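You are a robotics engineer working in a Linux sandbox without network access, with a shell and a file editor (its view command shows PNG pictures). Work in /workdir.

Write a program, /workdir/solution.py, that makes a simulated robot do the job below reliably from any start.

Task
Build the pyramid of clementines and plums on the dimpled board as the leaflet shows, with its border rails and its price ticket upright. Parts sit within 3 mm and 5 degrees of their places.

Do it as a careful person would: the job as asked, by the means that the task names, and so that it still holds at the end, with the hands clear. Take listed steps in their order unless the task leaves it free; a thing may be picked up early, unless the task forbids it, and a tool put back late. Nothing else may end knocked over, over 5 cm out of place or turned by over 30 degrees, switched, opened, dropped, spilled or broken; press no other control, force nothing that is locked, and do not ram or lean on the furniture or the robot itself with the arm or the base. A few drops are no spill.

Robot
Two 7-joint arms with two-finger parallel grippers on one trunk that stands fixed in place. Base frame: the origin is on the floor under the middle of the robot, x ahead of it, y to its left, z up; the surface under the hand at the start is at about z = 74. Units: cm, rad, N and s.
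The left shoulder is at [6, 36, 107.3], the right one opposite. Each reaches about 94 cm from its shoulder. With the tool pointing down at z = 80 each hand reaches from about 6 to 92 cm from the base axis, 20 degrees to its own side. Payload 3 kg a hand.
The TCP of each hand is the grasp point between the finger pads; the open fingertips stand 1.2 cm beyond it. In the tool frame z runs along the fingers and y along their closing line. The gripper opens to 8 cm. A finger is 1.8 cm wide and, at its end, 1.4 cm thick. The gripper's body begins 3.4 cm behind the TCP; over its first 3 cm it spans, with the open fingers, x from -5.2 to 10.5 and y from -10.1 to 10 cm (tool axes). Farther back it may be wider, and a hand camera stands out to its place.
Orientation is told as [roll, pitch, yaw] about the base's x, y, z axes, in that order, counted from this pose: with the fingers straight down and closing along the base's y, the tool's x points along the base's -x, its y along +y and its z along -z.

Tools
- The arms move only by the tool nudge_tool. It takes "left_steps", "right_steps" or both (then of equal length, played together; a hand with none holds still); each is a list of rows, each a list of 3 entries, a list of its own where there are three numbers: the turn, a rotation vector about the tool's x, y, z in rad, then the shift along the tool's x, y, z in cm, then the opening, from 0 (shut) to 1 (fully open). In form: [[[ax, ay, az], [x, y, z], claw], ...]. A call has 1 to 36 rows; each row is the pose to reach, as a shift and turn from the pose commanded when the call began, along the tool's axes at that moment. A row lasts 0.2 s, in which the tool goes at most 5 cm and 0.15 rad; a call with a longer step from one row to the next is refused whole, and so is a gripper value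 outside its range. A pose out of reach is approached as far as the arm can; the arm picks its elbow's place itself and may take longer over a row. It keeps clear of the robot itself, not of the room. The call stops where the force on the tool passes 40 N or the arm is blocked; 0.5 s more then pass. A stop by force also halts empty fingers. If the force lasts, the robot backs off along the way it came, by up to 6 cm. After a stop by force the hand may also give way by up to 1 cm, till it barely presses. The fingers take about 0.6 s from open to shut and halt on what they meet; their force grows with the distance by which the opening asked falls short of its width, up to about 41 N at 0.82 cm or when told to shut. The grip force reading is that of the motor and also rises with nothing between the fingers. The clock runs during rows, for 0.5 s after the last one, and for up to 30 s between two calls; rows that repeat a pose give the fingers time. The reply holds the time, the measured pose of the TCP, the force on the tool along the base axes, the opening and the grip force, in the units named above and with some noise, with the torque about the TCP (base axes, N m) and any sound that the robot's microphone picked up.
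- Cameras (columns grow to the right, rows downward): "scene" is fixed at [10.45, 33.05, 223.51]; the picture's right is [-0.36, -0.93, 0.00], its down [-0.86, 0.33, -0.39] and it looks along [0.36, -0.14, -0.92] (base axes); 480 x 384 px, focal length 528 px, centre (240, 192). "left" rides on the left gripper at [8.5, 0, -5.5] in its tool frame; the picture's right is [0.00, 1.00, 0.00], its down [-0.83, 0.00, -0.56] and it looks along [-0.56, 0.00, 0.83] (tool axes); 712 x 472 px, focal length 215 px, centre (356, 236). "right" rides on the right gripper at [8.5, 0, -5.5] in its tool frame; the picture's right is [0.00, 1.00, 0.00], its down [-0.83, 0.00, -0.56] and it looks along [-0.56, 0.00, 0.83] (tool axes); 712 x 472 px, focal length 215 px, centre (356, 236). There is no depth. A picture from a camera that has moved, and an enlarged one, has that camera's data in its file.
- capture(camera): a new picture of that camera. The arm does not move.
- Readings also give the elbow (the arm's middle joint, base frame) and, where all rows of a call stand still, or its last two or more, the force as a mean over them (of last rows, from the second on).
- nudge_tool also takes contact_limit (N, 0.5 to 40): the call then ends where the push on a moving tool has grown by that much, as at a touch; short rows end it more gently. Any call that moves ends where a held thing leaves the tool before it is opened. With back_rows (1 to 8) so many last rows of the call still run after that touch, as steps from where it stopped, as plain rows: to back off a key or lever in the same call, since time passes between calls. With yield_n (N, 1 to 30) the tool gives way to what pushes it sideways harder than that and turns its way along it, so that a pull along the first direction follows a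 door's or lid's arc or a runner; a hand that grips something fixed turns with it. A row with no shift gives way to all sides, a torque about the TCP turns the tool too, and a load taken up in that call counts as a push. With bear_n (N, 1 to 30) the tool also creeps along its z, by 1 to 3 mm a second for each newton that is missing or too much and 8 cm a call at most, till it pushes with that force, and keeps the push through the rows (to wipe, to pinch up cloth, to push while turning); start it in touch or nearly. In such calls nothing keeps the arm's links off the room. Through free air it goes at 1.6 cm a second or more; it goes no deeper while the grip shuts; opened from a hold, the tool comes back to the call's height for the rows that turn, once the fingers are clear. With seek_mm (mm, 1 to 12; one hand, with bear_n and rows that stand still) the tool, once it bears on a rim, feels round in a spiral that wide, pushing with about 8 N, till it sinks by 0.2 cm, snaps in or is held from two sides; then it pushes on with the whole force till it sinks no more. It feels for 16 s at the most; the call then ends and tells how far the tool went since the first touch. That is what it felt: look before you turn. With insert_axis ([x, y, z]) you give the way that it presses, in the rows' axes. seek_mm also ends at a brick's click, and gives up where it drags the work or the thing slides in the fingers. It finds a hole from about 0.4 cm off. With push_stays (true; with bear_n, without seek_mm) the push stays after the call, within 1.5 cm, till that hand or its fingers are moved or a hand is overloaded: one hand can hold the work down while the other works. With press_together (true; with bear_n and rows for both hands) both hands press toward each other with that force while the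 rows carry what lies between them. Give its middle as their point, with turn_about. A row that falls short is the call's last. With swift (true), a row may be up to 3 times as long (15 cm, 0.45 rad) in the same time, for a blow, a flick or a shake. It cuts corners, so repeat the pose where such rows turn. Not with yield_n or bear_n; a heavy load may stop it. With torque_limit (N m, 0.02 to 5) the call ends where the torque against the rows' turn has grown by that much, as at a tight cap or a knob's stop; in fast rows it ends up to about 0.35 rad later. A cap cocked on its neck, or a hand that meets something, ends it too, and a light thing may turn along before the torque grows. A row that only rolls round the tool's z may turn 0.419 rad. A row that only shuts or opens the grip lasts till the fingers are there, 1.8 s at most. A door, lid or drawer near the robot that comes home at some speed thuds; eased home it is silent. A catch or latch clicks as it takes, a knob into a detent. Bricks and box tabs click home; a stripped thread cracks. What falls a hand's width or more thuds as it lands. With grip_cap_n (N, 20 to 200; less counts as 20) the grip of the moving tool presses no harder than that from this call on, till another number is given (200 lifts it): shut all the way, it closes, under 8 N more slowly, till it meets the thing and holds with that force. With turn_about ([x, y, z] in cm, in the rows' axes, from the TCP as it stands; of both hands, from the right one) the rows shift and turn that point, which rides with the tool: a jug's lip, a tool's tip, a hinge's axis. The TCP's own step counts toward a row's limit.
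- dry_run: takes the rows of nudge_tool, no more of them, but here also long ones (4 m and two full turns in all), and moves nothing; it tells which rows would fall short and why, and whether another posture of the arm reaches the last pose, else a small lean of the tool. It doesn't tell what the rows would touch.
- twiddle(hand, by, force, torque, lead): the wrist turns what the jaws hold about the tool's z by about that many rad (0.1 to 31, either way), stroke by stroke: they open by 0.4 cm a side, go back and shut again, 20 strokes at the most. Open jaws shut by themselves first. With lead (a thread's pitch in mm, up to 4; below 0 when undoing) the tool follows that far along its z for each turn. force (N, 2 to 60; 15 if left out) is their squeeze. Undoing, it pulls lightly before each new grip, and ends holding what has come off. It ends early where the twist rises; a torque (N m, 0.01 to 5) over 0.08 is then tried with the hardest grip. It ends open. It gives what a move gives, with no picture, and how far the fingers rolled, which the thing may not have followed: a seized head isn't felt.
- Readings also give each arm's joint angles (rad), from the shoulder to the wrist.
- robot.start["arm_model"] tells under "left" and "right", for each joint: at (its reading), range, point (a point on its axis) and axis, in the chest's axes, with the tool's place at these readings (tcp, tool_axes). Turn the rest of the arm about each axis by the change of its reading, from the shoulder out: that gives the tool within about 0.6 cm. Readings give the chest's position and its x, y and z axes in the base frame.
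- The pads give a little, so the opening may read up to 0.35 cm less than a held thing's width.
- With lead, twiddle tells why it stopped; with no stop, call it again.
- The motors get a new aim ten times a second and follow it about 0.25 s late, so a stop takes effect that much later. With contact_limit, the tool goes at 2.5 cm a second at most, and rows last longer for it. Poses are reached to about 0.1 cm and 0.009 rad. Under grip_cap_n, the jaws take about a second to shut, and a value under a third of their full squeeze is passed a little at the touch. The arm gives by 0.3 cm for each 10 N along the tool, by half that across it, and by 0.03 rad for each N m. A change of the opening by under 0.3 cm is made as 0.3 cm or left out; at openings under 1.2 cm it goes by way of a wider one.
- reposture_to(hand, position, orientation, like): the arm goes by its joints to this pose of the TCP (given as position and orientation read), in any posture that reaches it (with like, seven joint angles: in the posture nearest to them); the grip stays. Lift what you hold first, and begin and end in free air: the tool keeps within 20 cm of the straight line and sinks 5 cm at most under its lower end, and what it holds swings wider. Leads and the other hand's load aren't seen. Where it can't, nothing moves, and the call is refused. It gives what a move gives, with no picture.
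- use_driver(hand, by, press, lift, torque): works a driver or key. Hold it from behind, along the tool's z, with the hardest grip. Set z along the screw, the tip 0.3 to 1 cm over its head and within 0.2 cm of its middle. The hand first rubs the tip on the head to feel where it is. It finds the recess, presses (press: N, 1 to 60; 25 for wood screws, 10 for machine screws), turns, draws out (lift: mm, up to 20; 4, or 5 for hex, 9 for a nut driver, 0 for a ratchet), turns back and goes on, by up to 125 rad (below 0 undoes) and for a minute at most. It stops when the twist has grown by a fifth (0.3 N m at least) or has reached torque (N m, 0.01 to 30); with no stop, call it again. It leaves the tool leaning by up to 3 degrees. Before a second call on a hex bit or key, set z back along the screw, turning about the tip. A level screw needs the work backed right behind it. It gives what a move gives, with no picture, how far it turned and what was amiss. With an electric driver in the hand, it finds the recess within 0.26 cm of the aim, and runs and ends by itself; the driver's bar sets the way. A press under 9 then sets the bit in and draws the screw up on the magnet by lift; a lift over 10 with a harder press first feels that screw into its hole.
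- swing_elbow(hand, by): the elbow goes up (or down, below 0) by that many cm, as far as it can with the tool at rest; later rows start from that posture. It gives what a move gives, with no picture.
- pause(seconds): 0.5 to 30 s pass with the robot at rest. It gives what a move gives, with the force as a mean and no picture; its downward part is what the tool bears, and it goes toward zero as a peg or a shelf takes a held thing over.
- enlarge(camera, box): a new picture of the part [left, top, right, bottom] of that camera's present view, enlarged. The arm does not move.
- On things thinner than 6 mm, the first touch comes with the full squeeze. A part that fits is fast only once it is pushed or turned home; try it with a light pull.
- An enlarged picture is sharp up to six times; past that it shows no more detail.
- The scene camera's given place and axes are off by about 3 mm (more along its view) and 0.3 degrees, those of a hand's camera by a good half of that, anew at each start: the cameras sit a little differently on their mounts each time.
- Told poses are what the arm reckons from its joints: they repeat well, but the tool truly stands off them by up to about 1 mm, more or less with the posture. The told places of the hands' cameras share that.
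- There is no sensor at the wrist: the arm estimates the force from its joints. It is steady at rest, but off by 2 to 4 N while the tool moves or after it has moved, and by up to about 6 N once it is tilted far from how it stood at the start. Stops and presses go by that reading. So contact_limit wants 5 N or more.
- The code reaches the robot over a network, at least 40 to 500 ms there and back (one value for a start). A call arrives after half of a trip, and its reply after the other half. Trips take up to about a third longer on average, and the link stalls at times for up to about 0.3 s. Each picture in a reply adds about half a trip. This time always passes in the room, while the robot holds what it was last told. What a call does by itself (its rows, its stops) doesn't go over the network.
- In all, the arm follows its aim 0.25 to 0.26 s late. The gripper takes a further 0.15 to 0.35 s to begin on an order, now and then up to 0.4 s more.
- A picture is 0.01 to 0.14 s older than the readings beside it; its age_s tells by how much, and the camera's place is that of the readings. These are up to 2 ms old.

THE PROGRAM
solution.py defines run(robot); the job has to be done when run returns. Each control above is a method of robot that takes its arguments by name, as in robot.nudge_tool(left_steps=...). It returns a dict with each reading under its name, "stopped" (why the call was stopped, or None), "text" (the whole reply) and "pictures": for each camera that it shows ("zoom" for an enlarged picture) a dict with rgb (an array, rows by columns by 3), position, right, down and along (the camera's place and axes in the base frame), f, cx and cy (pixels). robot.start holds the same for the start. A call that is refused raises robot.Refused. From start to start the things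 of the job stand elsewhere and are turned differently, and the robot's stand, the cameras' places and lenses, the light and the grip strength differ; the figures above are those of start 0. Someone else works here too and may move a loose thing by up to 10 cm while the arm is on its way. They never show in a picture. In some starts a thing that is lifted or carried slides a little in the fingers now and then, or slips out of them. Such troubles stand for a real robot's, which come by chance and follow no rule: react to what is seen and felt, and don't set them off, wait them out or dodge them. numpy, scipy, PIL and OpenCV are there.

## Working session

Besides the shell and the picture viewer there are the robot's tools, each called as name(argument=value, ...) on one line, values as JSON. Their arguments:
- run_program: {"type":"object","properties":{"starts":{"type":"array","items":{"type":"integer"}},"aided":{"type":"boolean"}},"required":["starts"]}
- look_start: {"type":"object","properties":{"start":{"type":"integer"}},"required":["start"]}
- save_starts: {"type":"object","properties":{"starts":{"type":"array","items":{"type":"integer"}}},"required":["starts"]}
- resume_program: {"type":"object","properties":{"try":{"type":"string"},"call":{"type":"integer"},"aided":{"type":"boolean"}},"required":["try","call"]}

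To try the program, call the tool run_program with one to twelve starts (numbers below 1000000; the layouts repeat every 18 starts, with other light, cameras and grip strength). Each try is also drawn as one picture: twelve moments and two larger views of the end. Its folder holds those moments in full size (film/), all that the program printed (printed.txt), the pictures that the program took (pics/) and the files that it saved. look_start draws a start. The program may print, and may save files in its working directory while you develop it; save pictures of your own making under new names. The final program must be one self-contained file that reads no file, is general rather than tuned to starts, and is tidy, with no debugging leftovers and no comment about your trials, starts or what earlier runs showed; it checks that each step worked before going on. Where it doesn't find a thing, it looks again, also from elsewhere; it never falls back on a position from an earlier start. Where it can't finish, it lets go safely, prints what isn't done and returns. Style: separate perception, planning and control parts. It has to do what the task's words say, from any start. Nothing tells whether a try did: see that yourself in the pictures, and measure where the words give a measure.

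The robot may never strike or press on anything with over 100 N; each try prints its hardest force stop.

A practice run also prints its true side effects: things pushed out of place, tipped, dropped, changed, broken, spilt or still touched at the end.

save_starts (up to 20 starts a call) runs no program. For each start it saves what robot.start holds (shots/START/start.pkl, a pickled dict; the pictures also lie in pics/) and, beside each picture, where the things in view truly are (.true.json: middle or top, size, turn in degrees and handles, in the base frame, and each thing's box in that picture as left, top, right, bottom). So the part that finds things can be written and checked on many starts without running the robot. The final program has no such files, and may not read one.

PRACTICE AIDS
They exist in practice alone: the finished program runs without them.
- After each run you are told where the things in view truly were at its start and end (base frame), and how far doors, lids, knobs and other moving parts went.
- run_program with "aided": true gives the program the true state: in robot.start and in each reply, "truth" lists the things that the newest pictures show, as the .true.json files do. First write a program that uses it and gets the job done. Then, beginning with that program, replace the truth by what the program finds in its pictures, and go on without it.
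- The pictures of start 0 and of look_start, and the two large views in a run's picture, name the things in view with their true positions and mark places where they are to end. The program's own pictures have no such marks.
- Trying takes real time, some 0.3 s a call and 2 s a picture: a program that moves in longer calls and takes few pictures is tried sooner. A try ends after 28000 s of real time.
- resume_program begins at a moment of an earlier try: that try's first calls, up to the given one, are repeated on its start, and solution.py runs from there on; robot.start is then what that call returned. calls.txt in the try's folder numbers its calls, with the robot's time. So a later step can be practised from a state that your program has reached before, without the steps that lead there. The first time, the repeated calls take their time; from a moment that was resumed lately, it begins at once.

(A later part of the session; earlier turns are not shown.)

run_program(starts=[2])

```text
start 2: the program ran to its end; ended at 566 s after 312 calls; force stops 0; side effects: py plum11 is still touched; picture: runs/009_start2/film.png
truly, at the start (base frame, cm): dimpled display board middle [53.3, 8.1, 76.7], turned -92.0 degrees; green border rail middle [38.8, -16.0, 75.4], turned -89.0 degrees; green border rail middle [47.6, -37.1, 75.4], turned -172.0 degrees; white border rail middle [43.1, -15.7, 75.4], turned -94.0 degrees; white border rail middle [50.7, -22.0, 75.4], turned -97.0 degrees; clementine middle [39.5, 53.1, 76.4], turned 146.0 degrees; clementine middle [79.4, 48.2, 76.4], turned 79.0 degrees; clementine middle [48.9, 36.4, 77.1], turned 96.0 degrees; clementine middle [40.0, 28.2, 76.4], turned -37.0 degrees; clementine middle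 [55.3, 50.1, 77.1], turned -69.0 degrees; clementine middle [55.8, 64.3, 76.4], turned 164.0 degrees; clementine middle [55.5, 36.5, 77.1], turned 58.0 degrees; clementine middle [55.7, 29.7, 77.1], turned -73.0 degrees; clementine middle [74.1, 60.8, 76.4], turned -90.0 degrees; clementine middle [62.2, 43.5, 77.1], turned -89.0 degrees; plum middle [65.3, -9.8, 77.1], turned 145.0 degrees
truly, at the end (base frame, cm): dimpled display board middle [51.5, 8.1, 76.7], turned -91.0 degrees; green border rail middle [62.2, 7.8, 77.6], turned -91.0 degrees; green border rail middle [43.4, 8.2, 77.6], turned -91.0 degrees; white border rail middle [52.7, -1.4, 77.6], turned 179.0 degrees; white border rail middle [53.1, 17.4, 77.6], turned 179.0 degrees; clementine middle [58.3, 2.3, 78.3], turned 141.0 degrees; clementine middle [79.4, 48.2, 76.4], turned 79.0 degrees; clementine middle [58.3, 7.9, 78.3], turned 154.0 degrees; clementine middle [47.2, 8.2, 78.3], turned -41.0 degrees; clementine middle [47.3, 13.9, 78.3], turned -71.0 degrees; clementine middle [52.8, 8.0, 78.3], turned 166.0 degrees; clementine middle [52.9, 13.6, 78.3], turned 26.0 degrees; clementine middle [52.7, 2.4, 78.3], turned -107.0 degrees; clementine middle [58.5, 13.5, 78.3], turned -91.0 degrees; clementine middle [47.1, 2.5, 78.3], turned -126.0 degrees; plum middle [65.1, -9.8, 77.1], turned 139.0 degrees
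 cost 0.91
[273 507]   loose plum 0.98 True [ 0.07 -0.09 -0.01]
[276 512]   gripped 4.56 17.4 [-0.02 -0.02 -0.07]
[277 514] lost plum [ 74.62 -16.32  76.27]
[277 514] == placed 13
[277 514]  take plum [ 74.08 -25.45  76.84] yaw 29 lean [0. 0.] gap 7.2 hold [0.  0.  0.5] cost 0.26
[280 518]   loose plum 1.0 True [-0.01  0.14 -0.06]
[283 523]   gripped 4.56 16.8 [-0.03  0.02  0.05]
[284 524] lost plum [ 74.07 -25.31  76.27]
[284 524] == placed 13
[284 524]  take plum [ 66.4  -43.59  76.96] yaw -75 lean [0. 0.] gap 7.2 hold [0.  0.  0.5] cost 0.51
[288 533]   loose plum 0.96 True [-0.02 -0.12 -0.08]
[291 538]   gripped 4.6 18.0 [-0.02  0.05  0.03]
[292 540]  put [ 2.8 -2.8  7.4] [49.8   4.95 82.14] yaw -1 lean [0. 0.] gap 5.8 hold [0.  0.  0.5] cost 0.45
[295 547]   board 0.02 539 [-0.06 -0.23  0.  ] 0.85
[295 547]   held 0.94 30 [-0.08 -0.02  0.08] [-0. -0. -0.]
[295 547]  put [ 2.8 -2.8  7.4] [49.73  4.98 82.22] yaw -1 lean [0. 0.] gap 5.8 hold [-0.08 -0.02  0.58] cost 0.10
[297 548]   board 0.03 540 [-0.02 -0.21  0.  ] 0.49
[297 548]   held 0.94 30 [ 0.   -0.01 -0.  ] [-0. -0. -0.]
[297 548]  put [ 2.8 -2.8  7.4] [49.73  4.99 82.22] yaw -1 lean [0. 0.] gap 5.8 hold [-0.08 -0.04  0.57] cost 0.10
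[299 550]   board 0.03 532 [-0.09 -0.22  0.  ] 1.21
[299 550]   held 0.93 30 [ 0.01 -0.01 -0.  ] [-0. -0. -0.]
[299 550]  put [ 2.8 -2.8  7.4] [49.74  4.99 82.21] yaw -1 lean [0. 0.] gap 5.8 hold [-0.07 -0.04  0.57] cost 0.10
[301 551]   board 0.03 533 [-0.04 -0.21  0.  ] 0.86
[301 551]   held 0.99 30 [-0.02  0.01  0.02] [-0. -0. -0.]
[301 551]  put [ 2.8 -2.8  7.4] [49.71  4.98 82.23] yaw -1 lean [0. 0.] gap 5.8 hold [-0.09 -0.03  0.59] cost 0.10
[303 553]   board 0.03 538 [-0.04 -0.22  0.  ] 0.72
[303 553]   held 0.97 30 [ 0.01 -0.   -0.01] [-0. -0.  0.]
[303 553]  put [ 2.8 -2.8  7.4] [49.72  4.98 82.23] yaw -1 lean [0. 0.] gap 5.8 hold [-0.08 -0.03  0.58] cost 0.10
[305 554]   board 0.03 535 [-0.08 -0.21  0.  ] 0.86
[305 554]   held 0.97 30 [-0.05  0.01  0.03] [-0. -0.  0.]
[305 554]  put [ 2.8 -2.8  7.4] [49.67  4.98 82.26] yaw -1 lean [0. 0.] gap 5.8 hold [-0.13 -0.02  0.62] cost 0.10
[307 556]   board 0.03 537 [-0.05 -0.22  0.  ] 0.93
[307 556]   held 0.9 30 [-0.08  0.    0.06] [-0.  0.  0.]
[307 556]  put [ 2.8 -2.8  7.4] [49.6   4.98 82.32] yaw -1 lean [0. 0.] gap 5.8 hold [-0.21 -0.02  0.67] cost 0.10
[309 557]   board 0.02 531 [-0.05 -0.22  0.  ] 0.74
[309 557]   held 0.65 30 [-0.38  0.05  0.27] [ 0. -0. -0.]
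Not done: the plum does not go into its place
```

```bash
cd /workdir && cut -c1-210 runs/009_start2/printed.txt | head -90; grep -c . runs/009_start2/printed.txt
```

```text
[15 32] calibrated [-0.05 -0.03  0.11] [ 0.06 -0.02  0.01] [54.5   7.93 74.  ]
[24 55] calibrated [-0.22 -0.13  0.07] [-0.    0.01  0.04] [54.67  8.05 74.  ]
[24 55] survey [('leafl', [69.2, 11.1, 74.0]), ('board', [54.7, 8.1, 74.0]), ('cleme', [62.1, 43.3, 77.3]), ('cleme', [55.5, 36.4, 77.2]), ('cleme', [55.9, 64.3, 76.0]), ('cleme', [55.3, 49.9, 77.0]), ('cleme',
[24 55] == placed 0
[24 55]  take green rail [ 53.16 -36.44  76.45] yaw 8 lean [24.  3.] gap 4.0 hold [6.02 0.   0.  ] cost 4.88
[28 69]   loose green rail 0.98 True [-0.21  0.01 -0.  ]
[31 75]   gripped 2.01 30.2 [-0.    0.04 -0.04]
[32 76]  put [ 0.  -9.4  2.2] [45.44 13.83 78.65] yaw 88 lean [ 1. 24.] gap 2.8 hold [6.02 0.   0.  ] cost 1.65
[35 84]   board 1.0 124 [-0.    0.06  0.01] 0.08
[35 84]   held 0.57 48 [ 0.04 -0.02  0.05] [ 0.   -0.38 -0.19]
[35 84]  put [ 0.  -9.4  2.2] [45.45 13.79 78.57] yaw 88 lean [ 1. 24.] gap 2.8 hold [ 5.97 -0.02 -0.03] cost 2.02
[37 86]   board 1.0 114 [ 0.01  0.01 -0.  ] 0.03
[37 86]   held 0.38 49 [ 0.11 -0.01  0.  ] [0.   0.03 0.08]
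[37 86]  put [ 0.  -9.4  2.2] [45.46 13.78 78.57] yaw 88 lean [ 1. 24.] gap 2.8 hold [ 5.97 -0.02 -0.03] cost 2.02
[39 87]   board 1.0 115 [ 0.   -0.01  0.01] 0.01
[39 87]   held 0.41 48 [ 0.11 -0.   -0.  ] [0.   0.05 0.09]
[41 91]   lowered [-0.    0.03  0.01] [ 2.1 -1.4 -0.9]
[42 92] drag 0.03 [ 3.3 -1.9 -0.6]
[45 95]   board 1.0 386 [-0.    0.09 -0.03] 0.53
[45 95]   sits green rail 1.0 1 [-0.03 -0.   -0.06] [ 0.08 -0.13 -0.05]
[45 95] == placed 1
[45 95]  take green rail [ 38.92 -16.13  76.45] yaw 91 lean [-0.  0.] gap 2.7 hold [0.   0.   2.45] cost 20.07
[47 100]   loose green rail 0.98 True [-0.01  0.12 -0.  ]
[50 105]   gripped 1.94 30.2 [-0.05 -0.03 -0.02]
[51 107]  put [0.  9.4 2.2] [62.25  7.87 78.63] yaw 88 lean [ 0. -0.] gap 2.8 hold [0.   0.   2.45] cost 15.13
[54 113]   board 0.97 293 [0.04 0.02 0.03] 0.01
[54 113]   held 0.98 82 [ 0.06 -0.02 -0.09] [0.01 0.74 0.07]
[54 113]  put [0.  9.4 2.2] [62.26  7.74 78.75] yaw 88 lean [0. 1.] gap 2.8 hold [-0.06 -0.02  2.54] cost 13.08
[56 115]   board 0.97 294 [ 0.02 -0.03 -0.02] -0.01
[56 115]   held 0.93 82 [-0.01 -0.   -0.02] [ 0.   -0.01 -0.04]
[58 118]   lowered [-0.03  0.02 -0.01] [-0.1  1.2  0.9]
[61 121]   board 0.93 452 [-0.01  0.07  0.  ] 0.05
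[61 121]   sits green rail 0.96 1 [ 0.06  0.01 -0.02] [ 0.09 -0.45  0.02]
[61 121] == placed 2
[61 121]  take white rail [ 43.31 -14.03  76.45] yaw 86 lean [0. 0.] gap 4.0 hold [1.8  0.   2.45] cost 0.50
[64 128]   loose white rail 0.97 True [ 0.07  0.12 -0.  ]
[67 133]   gripped 1.94 30.0 [-0.    0.03 -0.03]
[68 134]  put [9.4 0.  2.2] [54.56 -1.44 78.64] yaw 0 lean [ 0. -0.] gap 2.8 hold [1.8  0.   2.45] cost 0.38
[70 139]   board 0.98 265 [-0.03 -0.09 -0.01] 0.04
[70 139]   held 0.98 56 [-0.   -0.02  0.07] [ 0.    0.02 -0.01]
[72 143]   lowered [ 0.01 -0.01  0.05] [-0.5  0.6  3.7]
[75 146]   board 0.97 445 [-0.   -0.01  0.02] -0.03
[75 146]   sits white rail 0.99 1 [-0.03 -0.01  0.08] [-0.01 -0.26 -0.02]
[75 146] == placed 3
[75 146]  take white rail [ 50.75 -20.27  76.45] yaw 83 lean [0. 0.] gap 4.0 hold [1.8  0.   2.45] cost 0.48
[78 152]   loose white rail 0.97 True [ 0.24  0.03 -0.  ]
[81 158]   gripped 1.94 29.9 [-0.05  0.01 -0.04]
[82 159]  put [-9.4  0.   2.2] [54.78 17.38 78.65] yaw 0 lean [ 0. -0.] gap 2.8 hold [1.8  0.   2.45] cost 0.38
[85 166]   board 0.99 283 [0.02 0.09 0.03] -0.08
[85 166]   held 0.97 56 [-0.   -0.03  0.06] [ 0.   -0.37  0.17]
[85 166]  put [-9.4  0.   2.2] [54.9  17.38 78.61] yaw -1 lean [-0.  0.] gap 2.8 hold [ 1.8  -0.03  2.39] cost 0.00
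[87 167]   board 1.0 276 [-0.    0.    0.01] -0.0
[87 167]   held 0.97 57 [-0.   -0.    0.01] [ 0.   -0.05 -0.  ]
[89 171]   lowered [0.01 0.02 0.03] [ 1.  -0.4  1. ]
[92 174]   board 0.99 444 [-0.01  0.03 -0.06] -0.03
[92 174]   sits white rail 1.0 1 [-0.05 -0.01  0.06] [-0.02 -0.11 -0.  ]
[92 174] == placed 4
[92 174]  take clementine [39.96 28.02 76.96] yaw 0 lean [0. 0.] gap 7.2 hold [0.  0.  0.5] cost 0.00
[97 188]   loose clementine 1.0 True [ 0.04  0.01 -0.08]
[100 194]   gripped 4.64 16.2 [ 0.   -0.01 -0.03]
[101 195]  put [ 0.   -5.6   4.35] [47.35  8.11 78.93] yaw -1 lean [0. 0.] gap 5.8 hold [0.  0.  0.5] cost 0.10
[103 199]   board 0.99 374 [ 0.13 -0.23  0.02] -0.27
[103 199]   held 1.0 27 [-0.12 -0.01  0.01] [0. 0. 0.]
[105 203]   lowered [-0.    0.03  0.05] [-0.5 -0.2  1.3]
[108 206]   board 0.97 456 [-0.    0.02  0.  ] 0.05
[108 206]   sits clementine 1.0 0.86 [-0.01  0.03 -0.07] [ 0. -0. -0.]
[108 206] == placed 5
[108 206]  take clementine [55.63 29.61 77.74] yaw -45 lean [0. 0.] gap 7.2 hold [0.  0.  0.5] cost 0.29
[111 212]   loose clementine 1.0 True [ 0.07 -0.06 -0.13]
[114 217]   gripped 4.64 16.3 [ 0.01 -0.07 -0.01]
[115 219]  put [5.6  0.   4.35] [52.61  2.28 78.95] yaw -76 lean [0. 0.] gap 5.8 hold [0.  0.  0.5] cost 0.37
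[117 223]   board 0.95 359 [-0.02 -0.03  0.02] -0.01
[117 223]   held 0.9 31 [ 0.01  0.01 -0.02] [0. 0. 0.]
[119 227]   lowered [0.01 0.   0.  ] [ 0.7 -0.3 -0.7]
[122 230]   board 0.97 427 [-0.01  0.01  0.02] 0.03
[122 230]   sits clementine 1.0 0.86 [ 0.04  0.03 -0.06] [-0.  0. -0.]
[122 230] == placed 6
[122 230]  take clementine [55.52 36.4  77.64] yaw -45 lean [0. 0.] gap 7.2 hold [0.  0.  0.5] cost 0.27
[126 237]   loose clementine 1.0 True [ 0.03 -0.05 -0.04]
[129 243]   gripped 4.64 15.9 [-0.01  0.   -0.11]
[130 244]  put [-5.6   0.    4.35] [52.85 13.51 78.99] yaw -76 lean [0. 0.] gap 5.8 hold [0.  0.  0.5] cost 0.37
[132 248]   board 0.95 455 [ 0.01  0.03 -0.02] -0.06
[132 248]   held 0.84 28 [-0.07 -0.06 -0.1 ] [ 0. -0.  0.]
[134 252]   lowered [ 0.01 -0.02 -0.03] [ 0.  -0.4  1.7]
[137 255]   board 0.95 553 [ 0.01 -0.02 -0.01] 0.02
[137 255]   sits clementine 0.97 0.9 [ 0.02 -0.05  0.01] [-0.  0. -0.]
[137 255] == placed 7
[137 255]  take clementine [48.84 36.26 77.61] yaw -75 lean [0. 0.] gap 7.2 hold [0.  0.  0.5] cost 0.00
[140 260]   loose clementine 1.0 True [-0.03 -0.07 -0.03]
[143 266]   gripped 4.67 15.5 [-0.06  0.01 -0.06]
212
```

View /workdir/runs/009_start2/film.png

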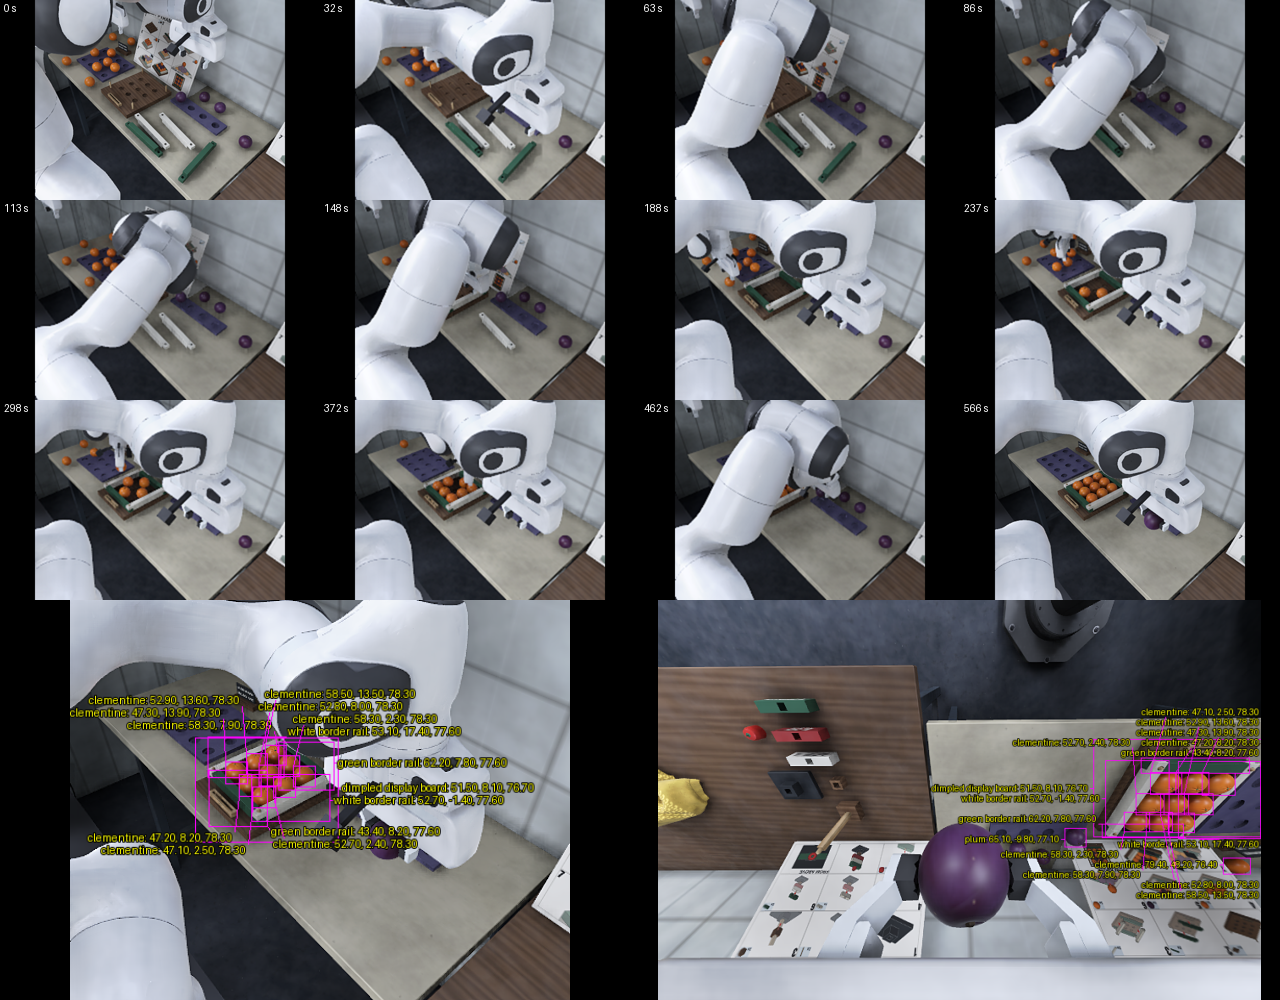

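```bash
cd /workdir && ls -la . src dev runs && wc -l src/*.py && cat src/a_model.py
```

```text
.:
total 104
drwxr-xr-x  9 agent agent  4096 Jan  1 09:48 .
drwxr-xr-x 22 root  root   4096 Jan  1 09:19 ..
drwxr-xr-x  2 agent agent  4096 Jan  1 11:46 dev
drwxr-xr-x  2 agent agent  4096 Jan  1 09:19 pics
drwxr-xr-x 18 agent agent  4096 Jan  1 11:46 runs
drwxr-xr-x 20 agent agent  4096 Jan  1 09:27 shots
-rw-r--r--  1 agent agent 69582 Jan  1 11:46 solution.py
drwxr-xr-x  2 agent agent  4096 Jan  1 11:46 src
drwxr-xr-x  3 agent agent  4096 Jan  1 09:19 start0
drwxr-xr-x  2 agent agent  4096 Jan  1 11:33 view

dev:
total 96
drwxr-xr-x 2 agent agent 4096 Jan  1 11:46 .
drwxr-xr-x 9 agent agent 4096 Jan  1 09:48 ..
-rw-r--r-- 1 agent agent 1356 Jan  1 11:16 ba.py
-rw-r--r-- 1 agent agent 1324 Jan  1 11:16 ba2.py
-rw-r--r-- 1 agent agent  315 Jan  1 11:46 build.py
-rw-r--r-- 1 agent agent 2089 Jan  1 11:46 hooks.py
-rw-r--r-- 1 agent agent 2028 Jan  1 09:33 lib0.py
-rw-r--r-- 1 agent agent 1290 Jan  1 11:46 load.py
-rw-r--r-- 1 agent agent 1718 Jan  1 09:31 m1.py
-rw-r--r-- 1 agent agent 1224 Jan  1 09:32 m2.py
-rw-r--r-- 1 agent agent 1651 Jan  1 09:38 m3.py
-rw-r--r-- 1 agent agent 1876 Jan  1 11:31 m4.py
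-rw-r--r-- 1 agent agent 2283 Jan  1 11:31 m5.py
-rw-r--r-- 1 agent agent 1043 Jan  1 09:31 meas.py
-rw-r--r-- 1 agent agent 1115 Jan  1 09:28 montage.py
-rw-r--r-- 1 agent agent 1925 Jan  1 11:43 p1.py
-rw-r--r-- 1 agent agent  684 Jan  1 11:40 p2.py
-rw-r--r-- 1 agent agent 1215 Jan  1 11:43 p3.py
-rw-r--r-- 1 agent agent 2003 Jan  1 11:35 t1.py
-rw-r--r-- 1 agent agent 1201 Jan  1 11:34 t2.py
-rw-r--r-- 1 agent agent  338 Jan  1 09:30 tile.py
-rw-r--r-- 1 agent agent  609 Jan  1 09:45 v1.py
-rw-r--r-- 1 agent agent 1649 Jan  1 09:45 v2.py
-rw-r--r-- 1 agent agent  741 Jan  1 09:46 v3.py

runs:
total 72
drwxr-xr-x 18 agent agent 4096 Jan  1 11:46 .
drwxr-xr-x  9 agent agent 4096 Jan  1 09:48 ..
drwxr-xr-x  3 agent agent 4096 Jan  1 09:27 002_start1
drwxr-xr-x  4 agent agent 4096 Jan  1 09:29 003_start0
drwxr-xr-x  4 agent agent 4096 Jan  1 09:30 004_start0
drwxr-xr-x  4 agent agent 4096 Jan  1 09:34 005_start0
drwxr-xr-x  4 agent agent 4096 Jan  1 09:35 006_start17
drwxr-xr-x  4 agent agent 4096 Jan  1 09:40 007_start6
drwxr-xr-x  4 agent agent 4096 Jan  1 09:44 008_start0
drwxr-xr-x  4 agent agent 4096 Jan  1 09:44 008_start1
drwxr-xr-x  4 agent agent 4096 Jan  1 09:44 008_start2
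drwxr-xr-x  4 agent agent 4096 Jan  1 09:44 008_start3
drwxr-xr-x  4 agent agent 4096 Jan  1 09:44 008_start4
drwxr-xr-x  4 agent agent 4096 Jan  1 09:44 008_start5
drwxr-xr-x  4 agent agent 4096 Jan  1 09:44 008_start6
drwxr-xr-x  4 agent agent 4096 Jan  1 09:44 008_start7
drwxr-xr-x  4 agent agent 4096 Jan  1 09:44 008_start8
drwxr-xr-x  4 agent agent 4096 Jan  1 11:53 009_start2

src:
total 88
drwxr-xr-x 2 agent agent  4096 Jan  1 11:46 .
drwxr-xr-x 9 agent agent  4096 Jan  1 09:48 ..
-rw-r--r-- 1 agent agent  9023 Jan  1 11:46 a_model.py
-rw-r--r-- 1 agent agent 14149 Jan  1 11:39 b_vision.py
-rw-r--r-- 1 agent agent 11301 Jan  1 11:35 c_search.py
-rw-r--r-- 1 agent agent  5946 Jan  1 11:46 d_scene.py
-rw-r--r-- 1 agent agent 15300 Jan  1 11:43 e_plan.py
-rw-r--r-- 1 agent agent  3303 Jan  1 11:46 f_control.py
-rw-r--r-- 1 agent agent  8471 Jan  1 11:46 g_task.py
  241 src/a_model.py
  271 src/b_vision.py
  222 src/c_search.py
  122 src/d_scene.py
  290 src/e_plan.py
   75 src/f_control.py
  203 src/g_task.py
 1424 total
"""Builds the fruit pyramid of the leaflet: green rails, white rails, nine clementines, four plums,
one clementine and the price ticket.  Lengths are in cm, angles in rad, places in the base frame."""
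import functools
import itertools

import cv2
import numpy as np
from scipy.optimize import least_squares
from scipy.sparse.csgraph import dijkstra
from scipy.spatial.transform import Rotation

# ======================================================================================================
# Model: poses, the shapes of the things and of the hand
# ======================================================================================================

X, Y, Z = np.eye(3)
FINGERS_DOWN = np.diag([-1.0, 1.0, -1.0])


def turn(vector):
    return Rotation.from_rotvec(vector).as_matrix()


def rotation_vector(axes):
    return Rotation.from_matrix(axes).as_rotvec()


def unit(v):
    return v / (np.linalg.norm(v, axis=-1, keepdims=True) + 1e-12)


def norm(v):
    return np.linalg.norm(v, axis=-1)


def ramp(x, zero, one):
    return np.clip((x - zero) / (one - zero), 0.0, 1.0)


def wrap(angle, period=2 * np.pi):
    return (angle + period / 2) % period - period / 2


class Pose:
    def __init__(self, p=(0, 0, 0), axes=None):
        self.p = np.array(p, float)
        self.R = np.eye(3) if axes is None else np.array(axes, float)

    @staticmethod
    def level(x, y, z, yaw=0.0):
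        return Pose((x, y, z), turn(Z * yaw))

    def __matmul__(self, other):
        return Pose(self.R @ other.p + self.p, self.R @ other.R)

    def inv(self):
        return Pose(-self.R.T @ self.p, self.R.T)

    def out(self, points):
        return np.asarray(points, float) @ self.R.T + self.p

    def into(self, points):
        return (np.asarray(points, float) - self.p) @ self.R

    def shifted(self, shift):
        return Pose(self.p + shift, self.R)

    def changed(self, twist):
        """Shifted by twist[:3] and turned by twist[3:], both along its own axes."""
        return self @ Pose(twist[:3], turn(twist[3:]))

    @property
    def yaw(self):
        return float(np.arctan2(self.R[1, 0], self.R[0, 0]))

    @property
    def tilt(self):
        return float(np.arccos(np.clip(self.R[2, 2], -1, 1)))


@functools.lru_cache(None)
def unit_wire(*counts):
    edges = [np.roll(np.stack(np.broadcast_arrays(np.linspace(-1, 1, count), a, b), 1), axis, 1)
             for axis, count in enumerate(counts) for a in (-1, 1) for b in (-1, 1)]
    return np.unique(np.concatenate(edges), axis=0)


class Box:
    def __init__(self, pose, half):
        self.pose, self.half = pose, np.array(half, float)

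    @staticmethod
    def span(x, y, z):
        low, high = np.array([sorted(x), sorted(y), sorted(z)], float).T
        return Box(Pose((low + high) / 2), (high - low) / 2)

    def placed(self, pose):
        return Box(pose @ self.pose, self.half)

    def wire(self, step):
        """Points along the twelve edges."""
        return self.pose.out(self.half * unit_wire(*(2 * self.half / step + 2).astype(int)))

    def distance(self, points):
        x, y, z = np.moveaxis(np.abs(self.pose.into(points)) - self.half, -1, 0)
        outside = np.sqrt(np.maximum(x, 0) ** 2 + np.maximum(y, 0) ** 2 + np.maximum(z, 0) ** 2)
        return outside + np.minimum(np.maximum(np.maximum(x, y), z), 0)

    def hides(self, eye, points, grow):
        start, half = self.pose.into(eye), self.half + grow
        ray = self.pose.into(points) - start
        ray = np.where(np.abs(ray) < 1e-9, 1e-9, ray)
        a, b = (-half - start) / ray, (half - start) / ray
        enter, leave = np.minimum(a, b).max(-1), np.maximum(a, b).min(-1)
        return (enter < leave) & (enter < 1) & (leave > 0)


class Ball:
    def __init__(self, centre, radius):
        self.centre, self.radius = np.array(centre, float), radius

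    def placed(self, pose):
        return Ball(pose.out(self.centre), self.radius)

    def distance(self, points):
        return norm(points - self.centre) - self.radius

    def hides(self, eye, points, grow):
        ray = points - eye
        t = np.clip((ray @ (self.centre - eye)) / (ray * ray).sum(-1), 0, 1)
        return norm(eye + ray * t[..., None] - self.centre) < self.radius + grow


TABLE_Z = 74.0
TABLE_HALF, TABLE_THICK = (24.5, 60.0), 2.2
FRUIT_R = 2.5
FRUIT_ON_TABLE, FRUIT_ON_TRAY, TRAY_TOP = 2.44, 3.12, 1.0

# The board's frame: on the table under the middle dimple, x along the slot, y away from the slot.
BOARD_X, BOARD_Y, BOARD_TOP = (-11.2, 11.2), (-13.8, 11.2), 2.2
DIMPLE_PITCH, DIMPLE_R = 5.6, 1.28
PEG_AT, PEG_R, PEG_TOP = 9.4, 0.4, 5.5
SLOT_Y, SLOT_HALF, SLOT_BLOCK_HALF, SLOT_TOP, SLOT_FLOOR = -12.8, (4.07, 0.23), (4.8, 0.8), 3.4, 2.2

# A rail's, the ticket's and its holder's frame: in the middle of the foot, x along the length.
RAIL_HALF, RAIL_BODY, RAIL_SIDE, RAIL_TOP, HOLE_R = 10.6, 8.3, 1.0, 2.8, 0.46
TICKET_HALF, TICKET_TOP, TICKET_FOOT = (4.0, 0.17), 5.2, 0.4
HOLDER_HALF, HOLDER_TOP = (5.0, 2.0), 1.5

# The leaflet's frame: in the middle of its front foot, x towards the wall.
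LEAFLET_HALF, LEAFLET_SLANT, LEAFLET_LEAN, LEAFLET_DEPTH = 21.05, 30.3, np.radians(20), 14.6
LEAFLET_FACE = Pose((0, 0, 0.2), turn(Y * LEAFLET_LEAN))

FRUITS = ("clementine", "plum")
RAILS = ("green rail", "white rail")
DIMPLES = DIMPLE_PITCH * np.array(list(itertools.product((-1, 0, 1), repeat=2)), float)
PEGS = PEG_AT * np.array(list(itertools.product((-1, 1), repeat=2)), float)


def both(half):
    return -half, half


def rail_solids(tab):
    return [Box.span(both(RAIL_BODY), both(RAIL_SIDE), (0, RAIL_TOP)), Box.span(both(RAIL_HALF), both(RAIL_SIDE), tab)]


SOLIDS = {
    "table": [],
    "board": [Box.span(BOARD_X, BOARD_Y, (0, BOARD_TOP)),
              Box.span(both(SLOT_BLOCK_HALF[0]), SLOT_Y + np.array(both(SLOT_BLOCK_HALF[1])), (0, SLOT_TOP))]
    + [Box(Pose((x, y, PEG_TOP / 2)), (PEG_R, PEG_R, PEG_TOP / 2)) for x, y in PEGS],
    "green rail": rail_solids((0, RAIL_TOP / 2)),
    "white rail": rail_solids((RAIL_TOP / 2, RAIL_TOP)),
    "ticket": [Box.span(both(TICKET_HALF[0]), both(TICKET_HALF[1]), (0, TICKET_TOP))],
    "holder": [Box.span(both(HOLDER_HALF[0]), both(HOLDER_HALF[1]), (0, HOLDER_TOP))],
    "leaflet": [Box.span((0, 0.5), both(LEAFLET_HALF), (0, LEAFLET_SLANT)).placed(LEAFLET_FACE),
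                Box.span((7.0, LEAFLET_DEPTH), both(13.0), (0, 18.5))],
    "clementine": [Ball((0, 0, 0), FRUIT_R)],
    "plum": [Ball((0, 0, 0), FRUIT_R)],
}


class Thing:
    def __init__(self, kind, pose):
        self.kind, self.pose = kind, pose
        self.place = self.hold = None

    @property
    def solids(self):
        return [solid.placed(self.pose) for solid in SOLIDS[self.kind]]


def solids_of(things, but=None):
    return [solid for thing in things if thing is not but for solid in thing.solids]


class Place:
    """Where a part belongs, in the board's frame."""

    def __init__(self, kind, pose):
        self.kind, self.pose = kind, pose


def leaflet_steps():
    """The places of each step of the leaflet, in its order."""
    first = BOARD_TOP + np.sqrt(FRUIT_R ** 2 - DIMPLE_R ** 2)
    rise = np.sqrt((2 * FRUIT_R) ** 2 - DIMPLE_PITCH ** 2 / 2)
    pockets = itertools.product(both(DIMPLE_PITCH / 2), repeat=2)
    return [[Place("green rail", Pose((0, y, BOARD_TOP))) for y in both(PEG_AT)],
            [Place("white rail", Pose.level(x, 0, BOARD_TOP, np.pi / 2)) for x in both(PEG_AT)],
            [Place("clementine", Pose((x, y, first))) for x, y in DIMPLES],
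            [Place("plum", Pose((x, y, first + rise))) for x, y in pockets],
            [Place("clementine", Pose((0, 0, first + 2 * rise)))],
            [Place("ticket", Pose((0, SLOT_Y, SLOT_FLOOR)))]]


STEPS = leaflet_steps()
PLACES = [place for step in STEPS for place in step]
WIDTH = {"green rail": 2 * RAIL_SIDE, "white rail": 2 * RAIL_SIDE, "ticket": 2 * TICKET_HALF[1],
         "clementine": 2 * FRUIT_R, "plum": 2 * FRUIT_R}

# The hand, in the tool frame, and the arm.
CAMERA_MOUNT = Pose((8.5, 0, -5.5), np.array([[0, 1, 0], [-0.8268, 0, -0.5625], [-0.5625, 0, 0.8268]]).T)
FULL_GAP, FINGER_TIP = 8.0, 1.25
HAND_BODY = [Box.span(both(2.1), both(9.4), (-4.3, -3.3)), Box.span(both(2.2), both(10.1), (-14.6, -4.2))]
HAND_FITTINGS = [Box.span((-5.3, 0), both(1.8), (-8.2, -4.3)), Box.span((0, 8.0), both(0.7), (-10.5, -6.6)),
                 Box.span(both(1.7), both(1.3), (-2.5, 0.05)).placed(CAMERA_MOUNT)]
SHOULDER = np.array([6.0, 36.0, 107.3])
WRIST_BACK, WRIST_ASIDE, STRETCH, WRIST_TURN = 20.7, 8.8, (23.0, 71.0), np.radians((-197, 107))


def finger_solids(gap):
    """The fingers in the tool frame: the pad, and the shank that leads outwards from it."""
    parts = []
    for side in (-1, 1):
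        inner = gap / 2
        parts.append(Box.span(both(0.9), (side * inner, side * (inner + 1.4)), (-0.6, FINGER_TIP)))
        knee = Pose((0, side * (inner + 1.4), 0.2), turn(X * side * 0.42))
        parts.append(Box.span(both(1.05), (0, -side * 1.1), (-3.7, 0)).placed(knee))
    return parts
```

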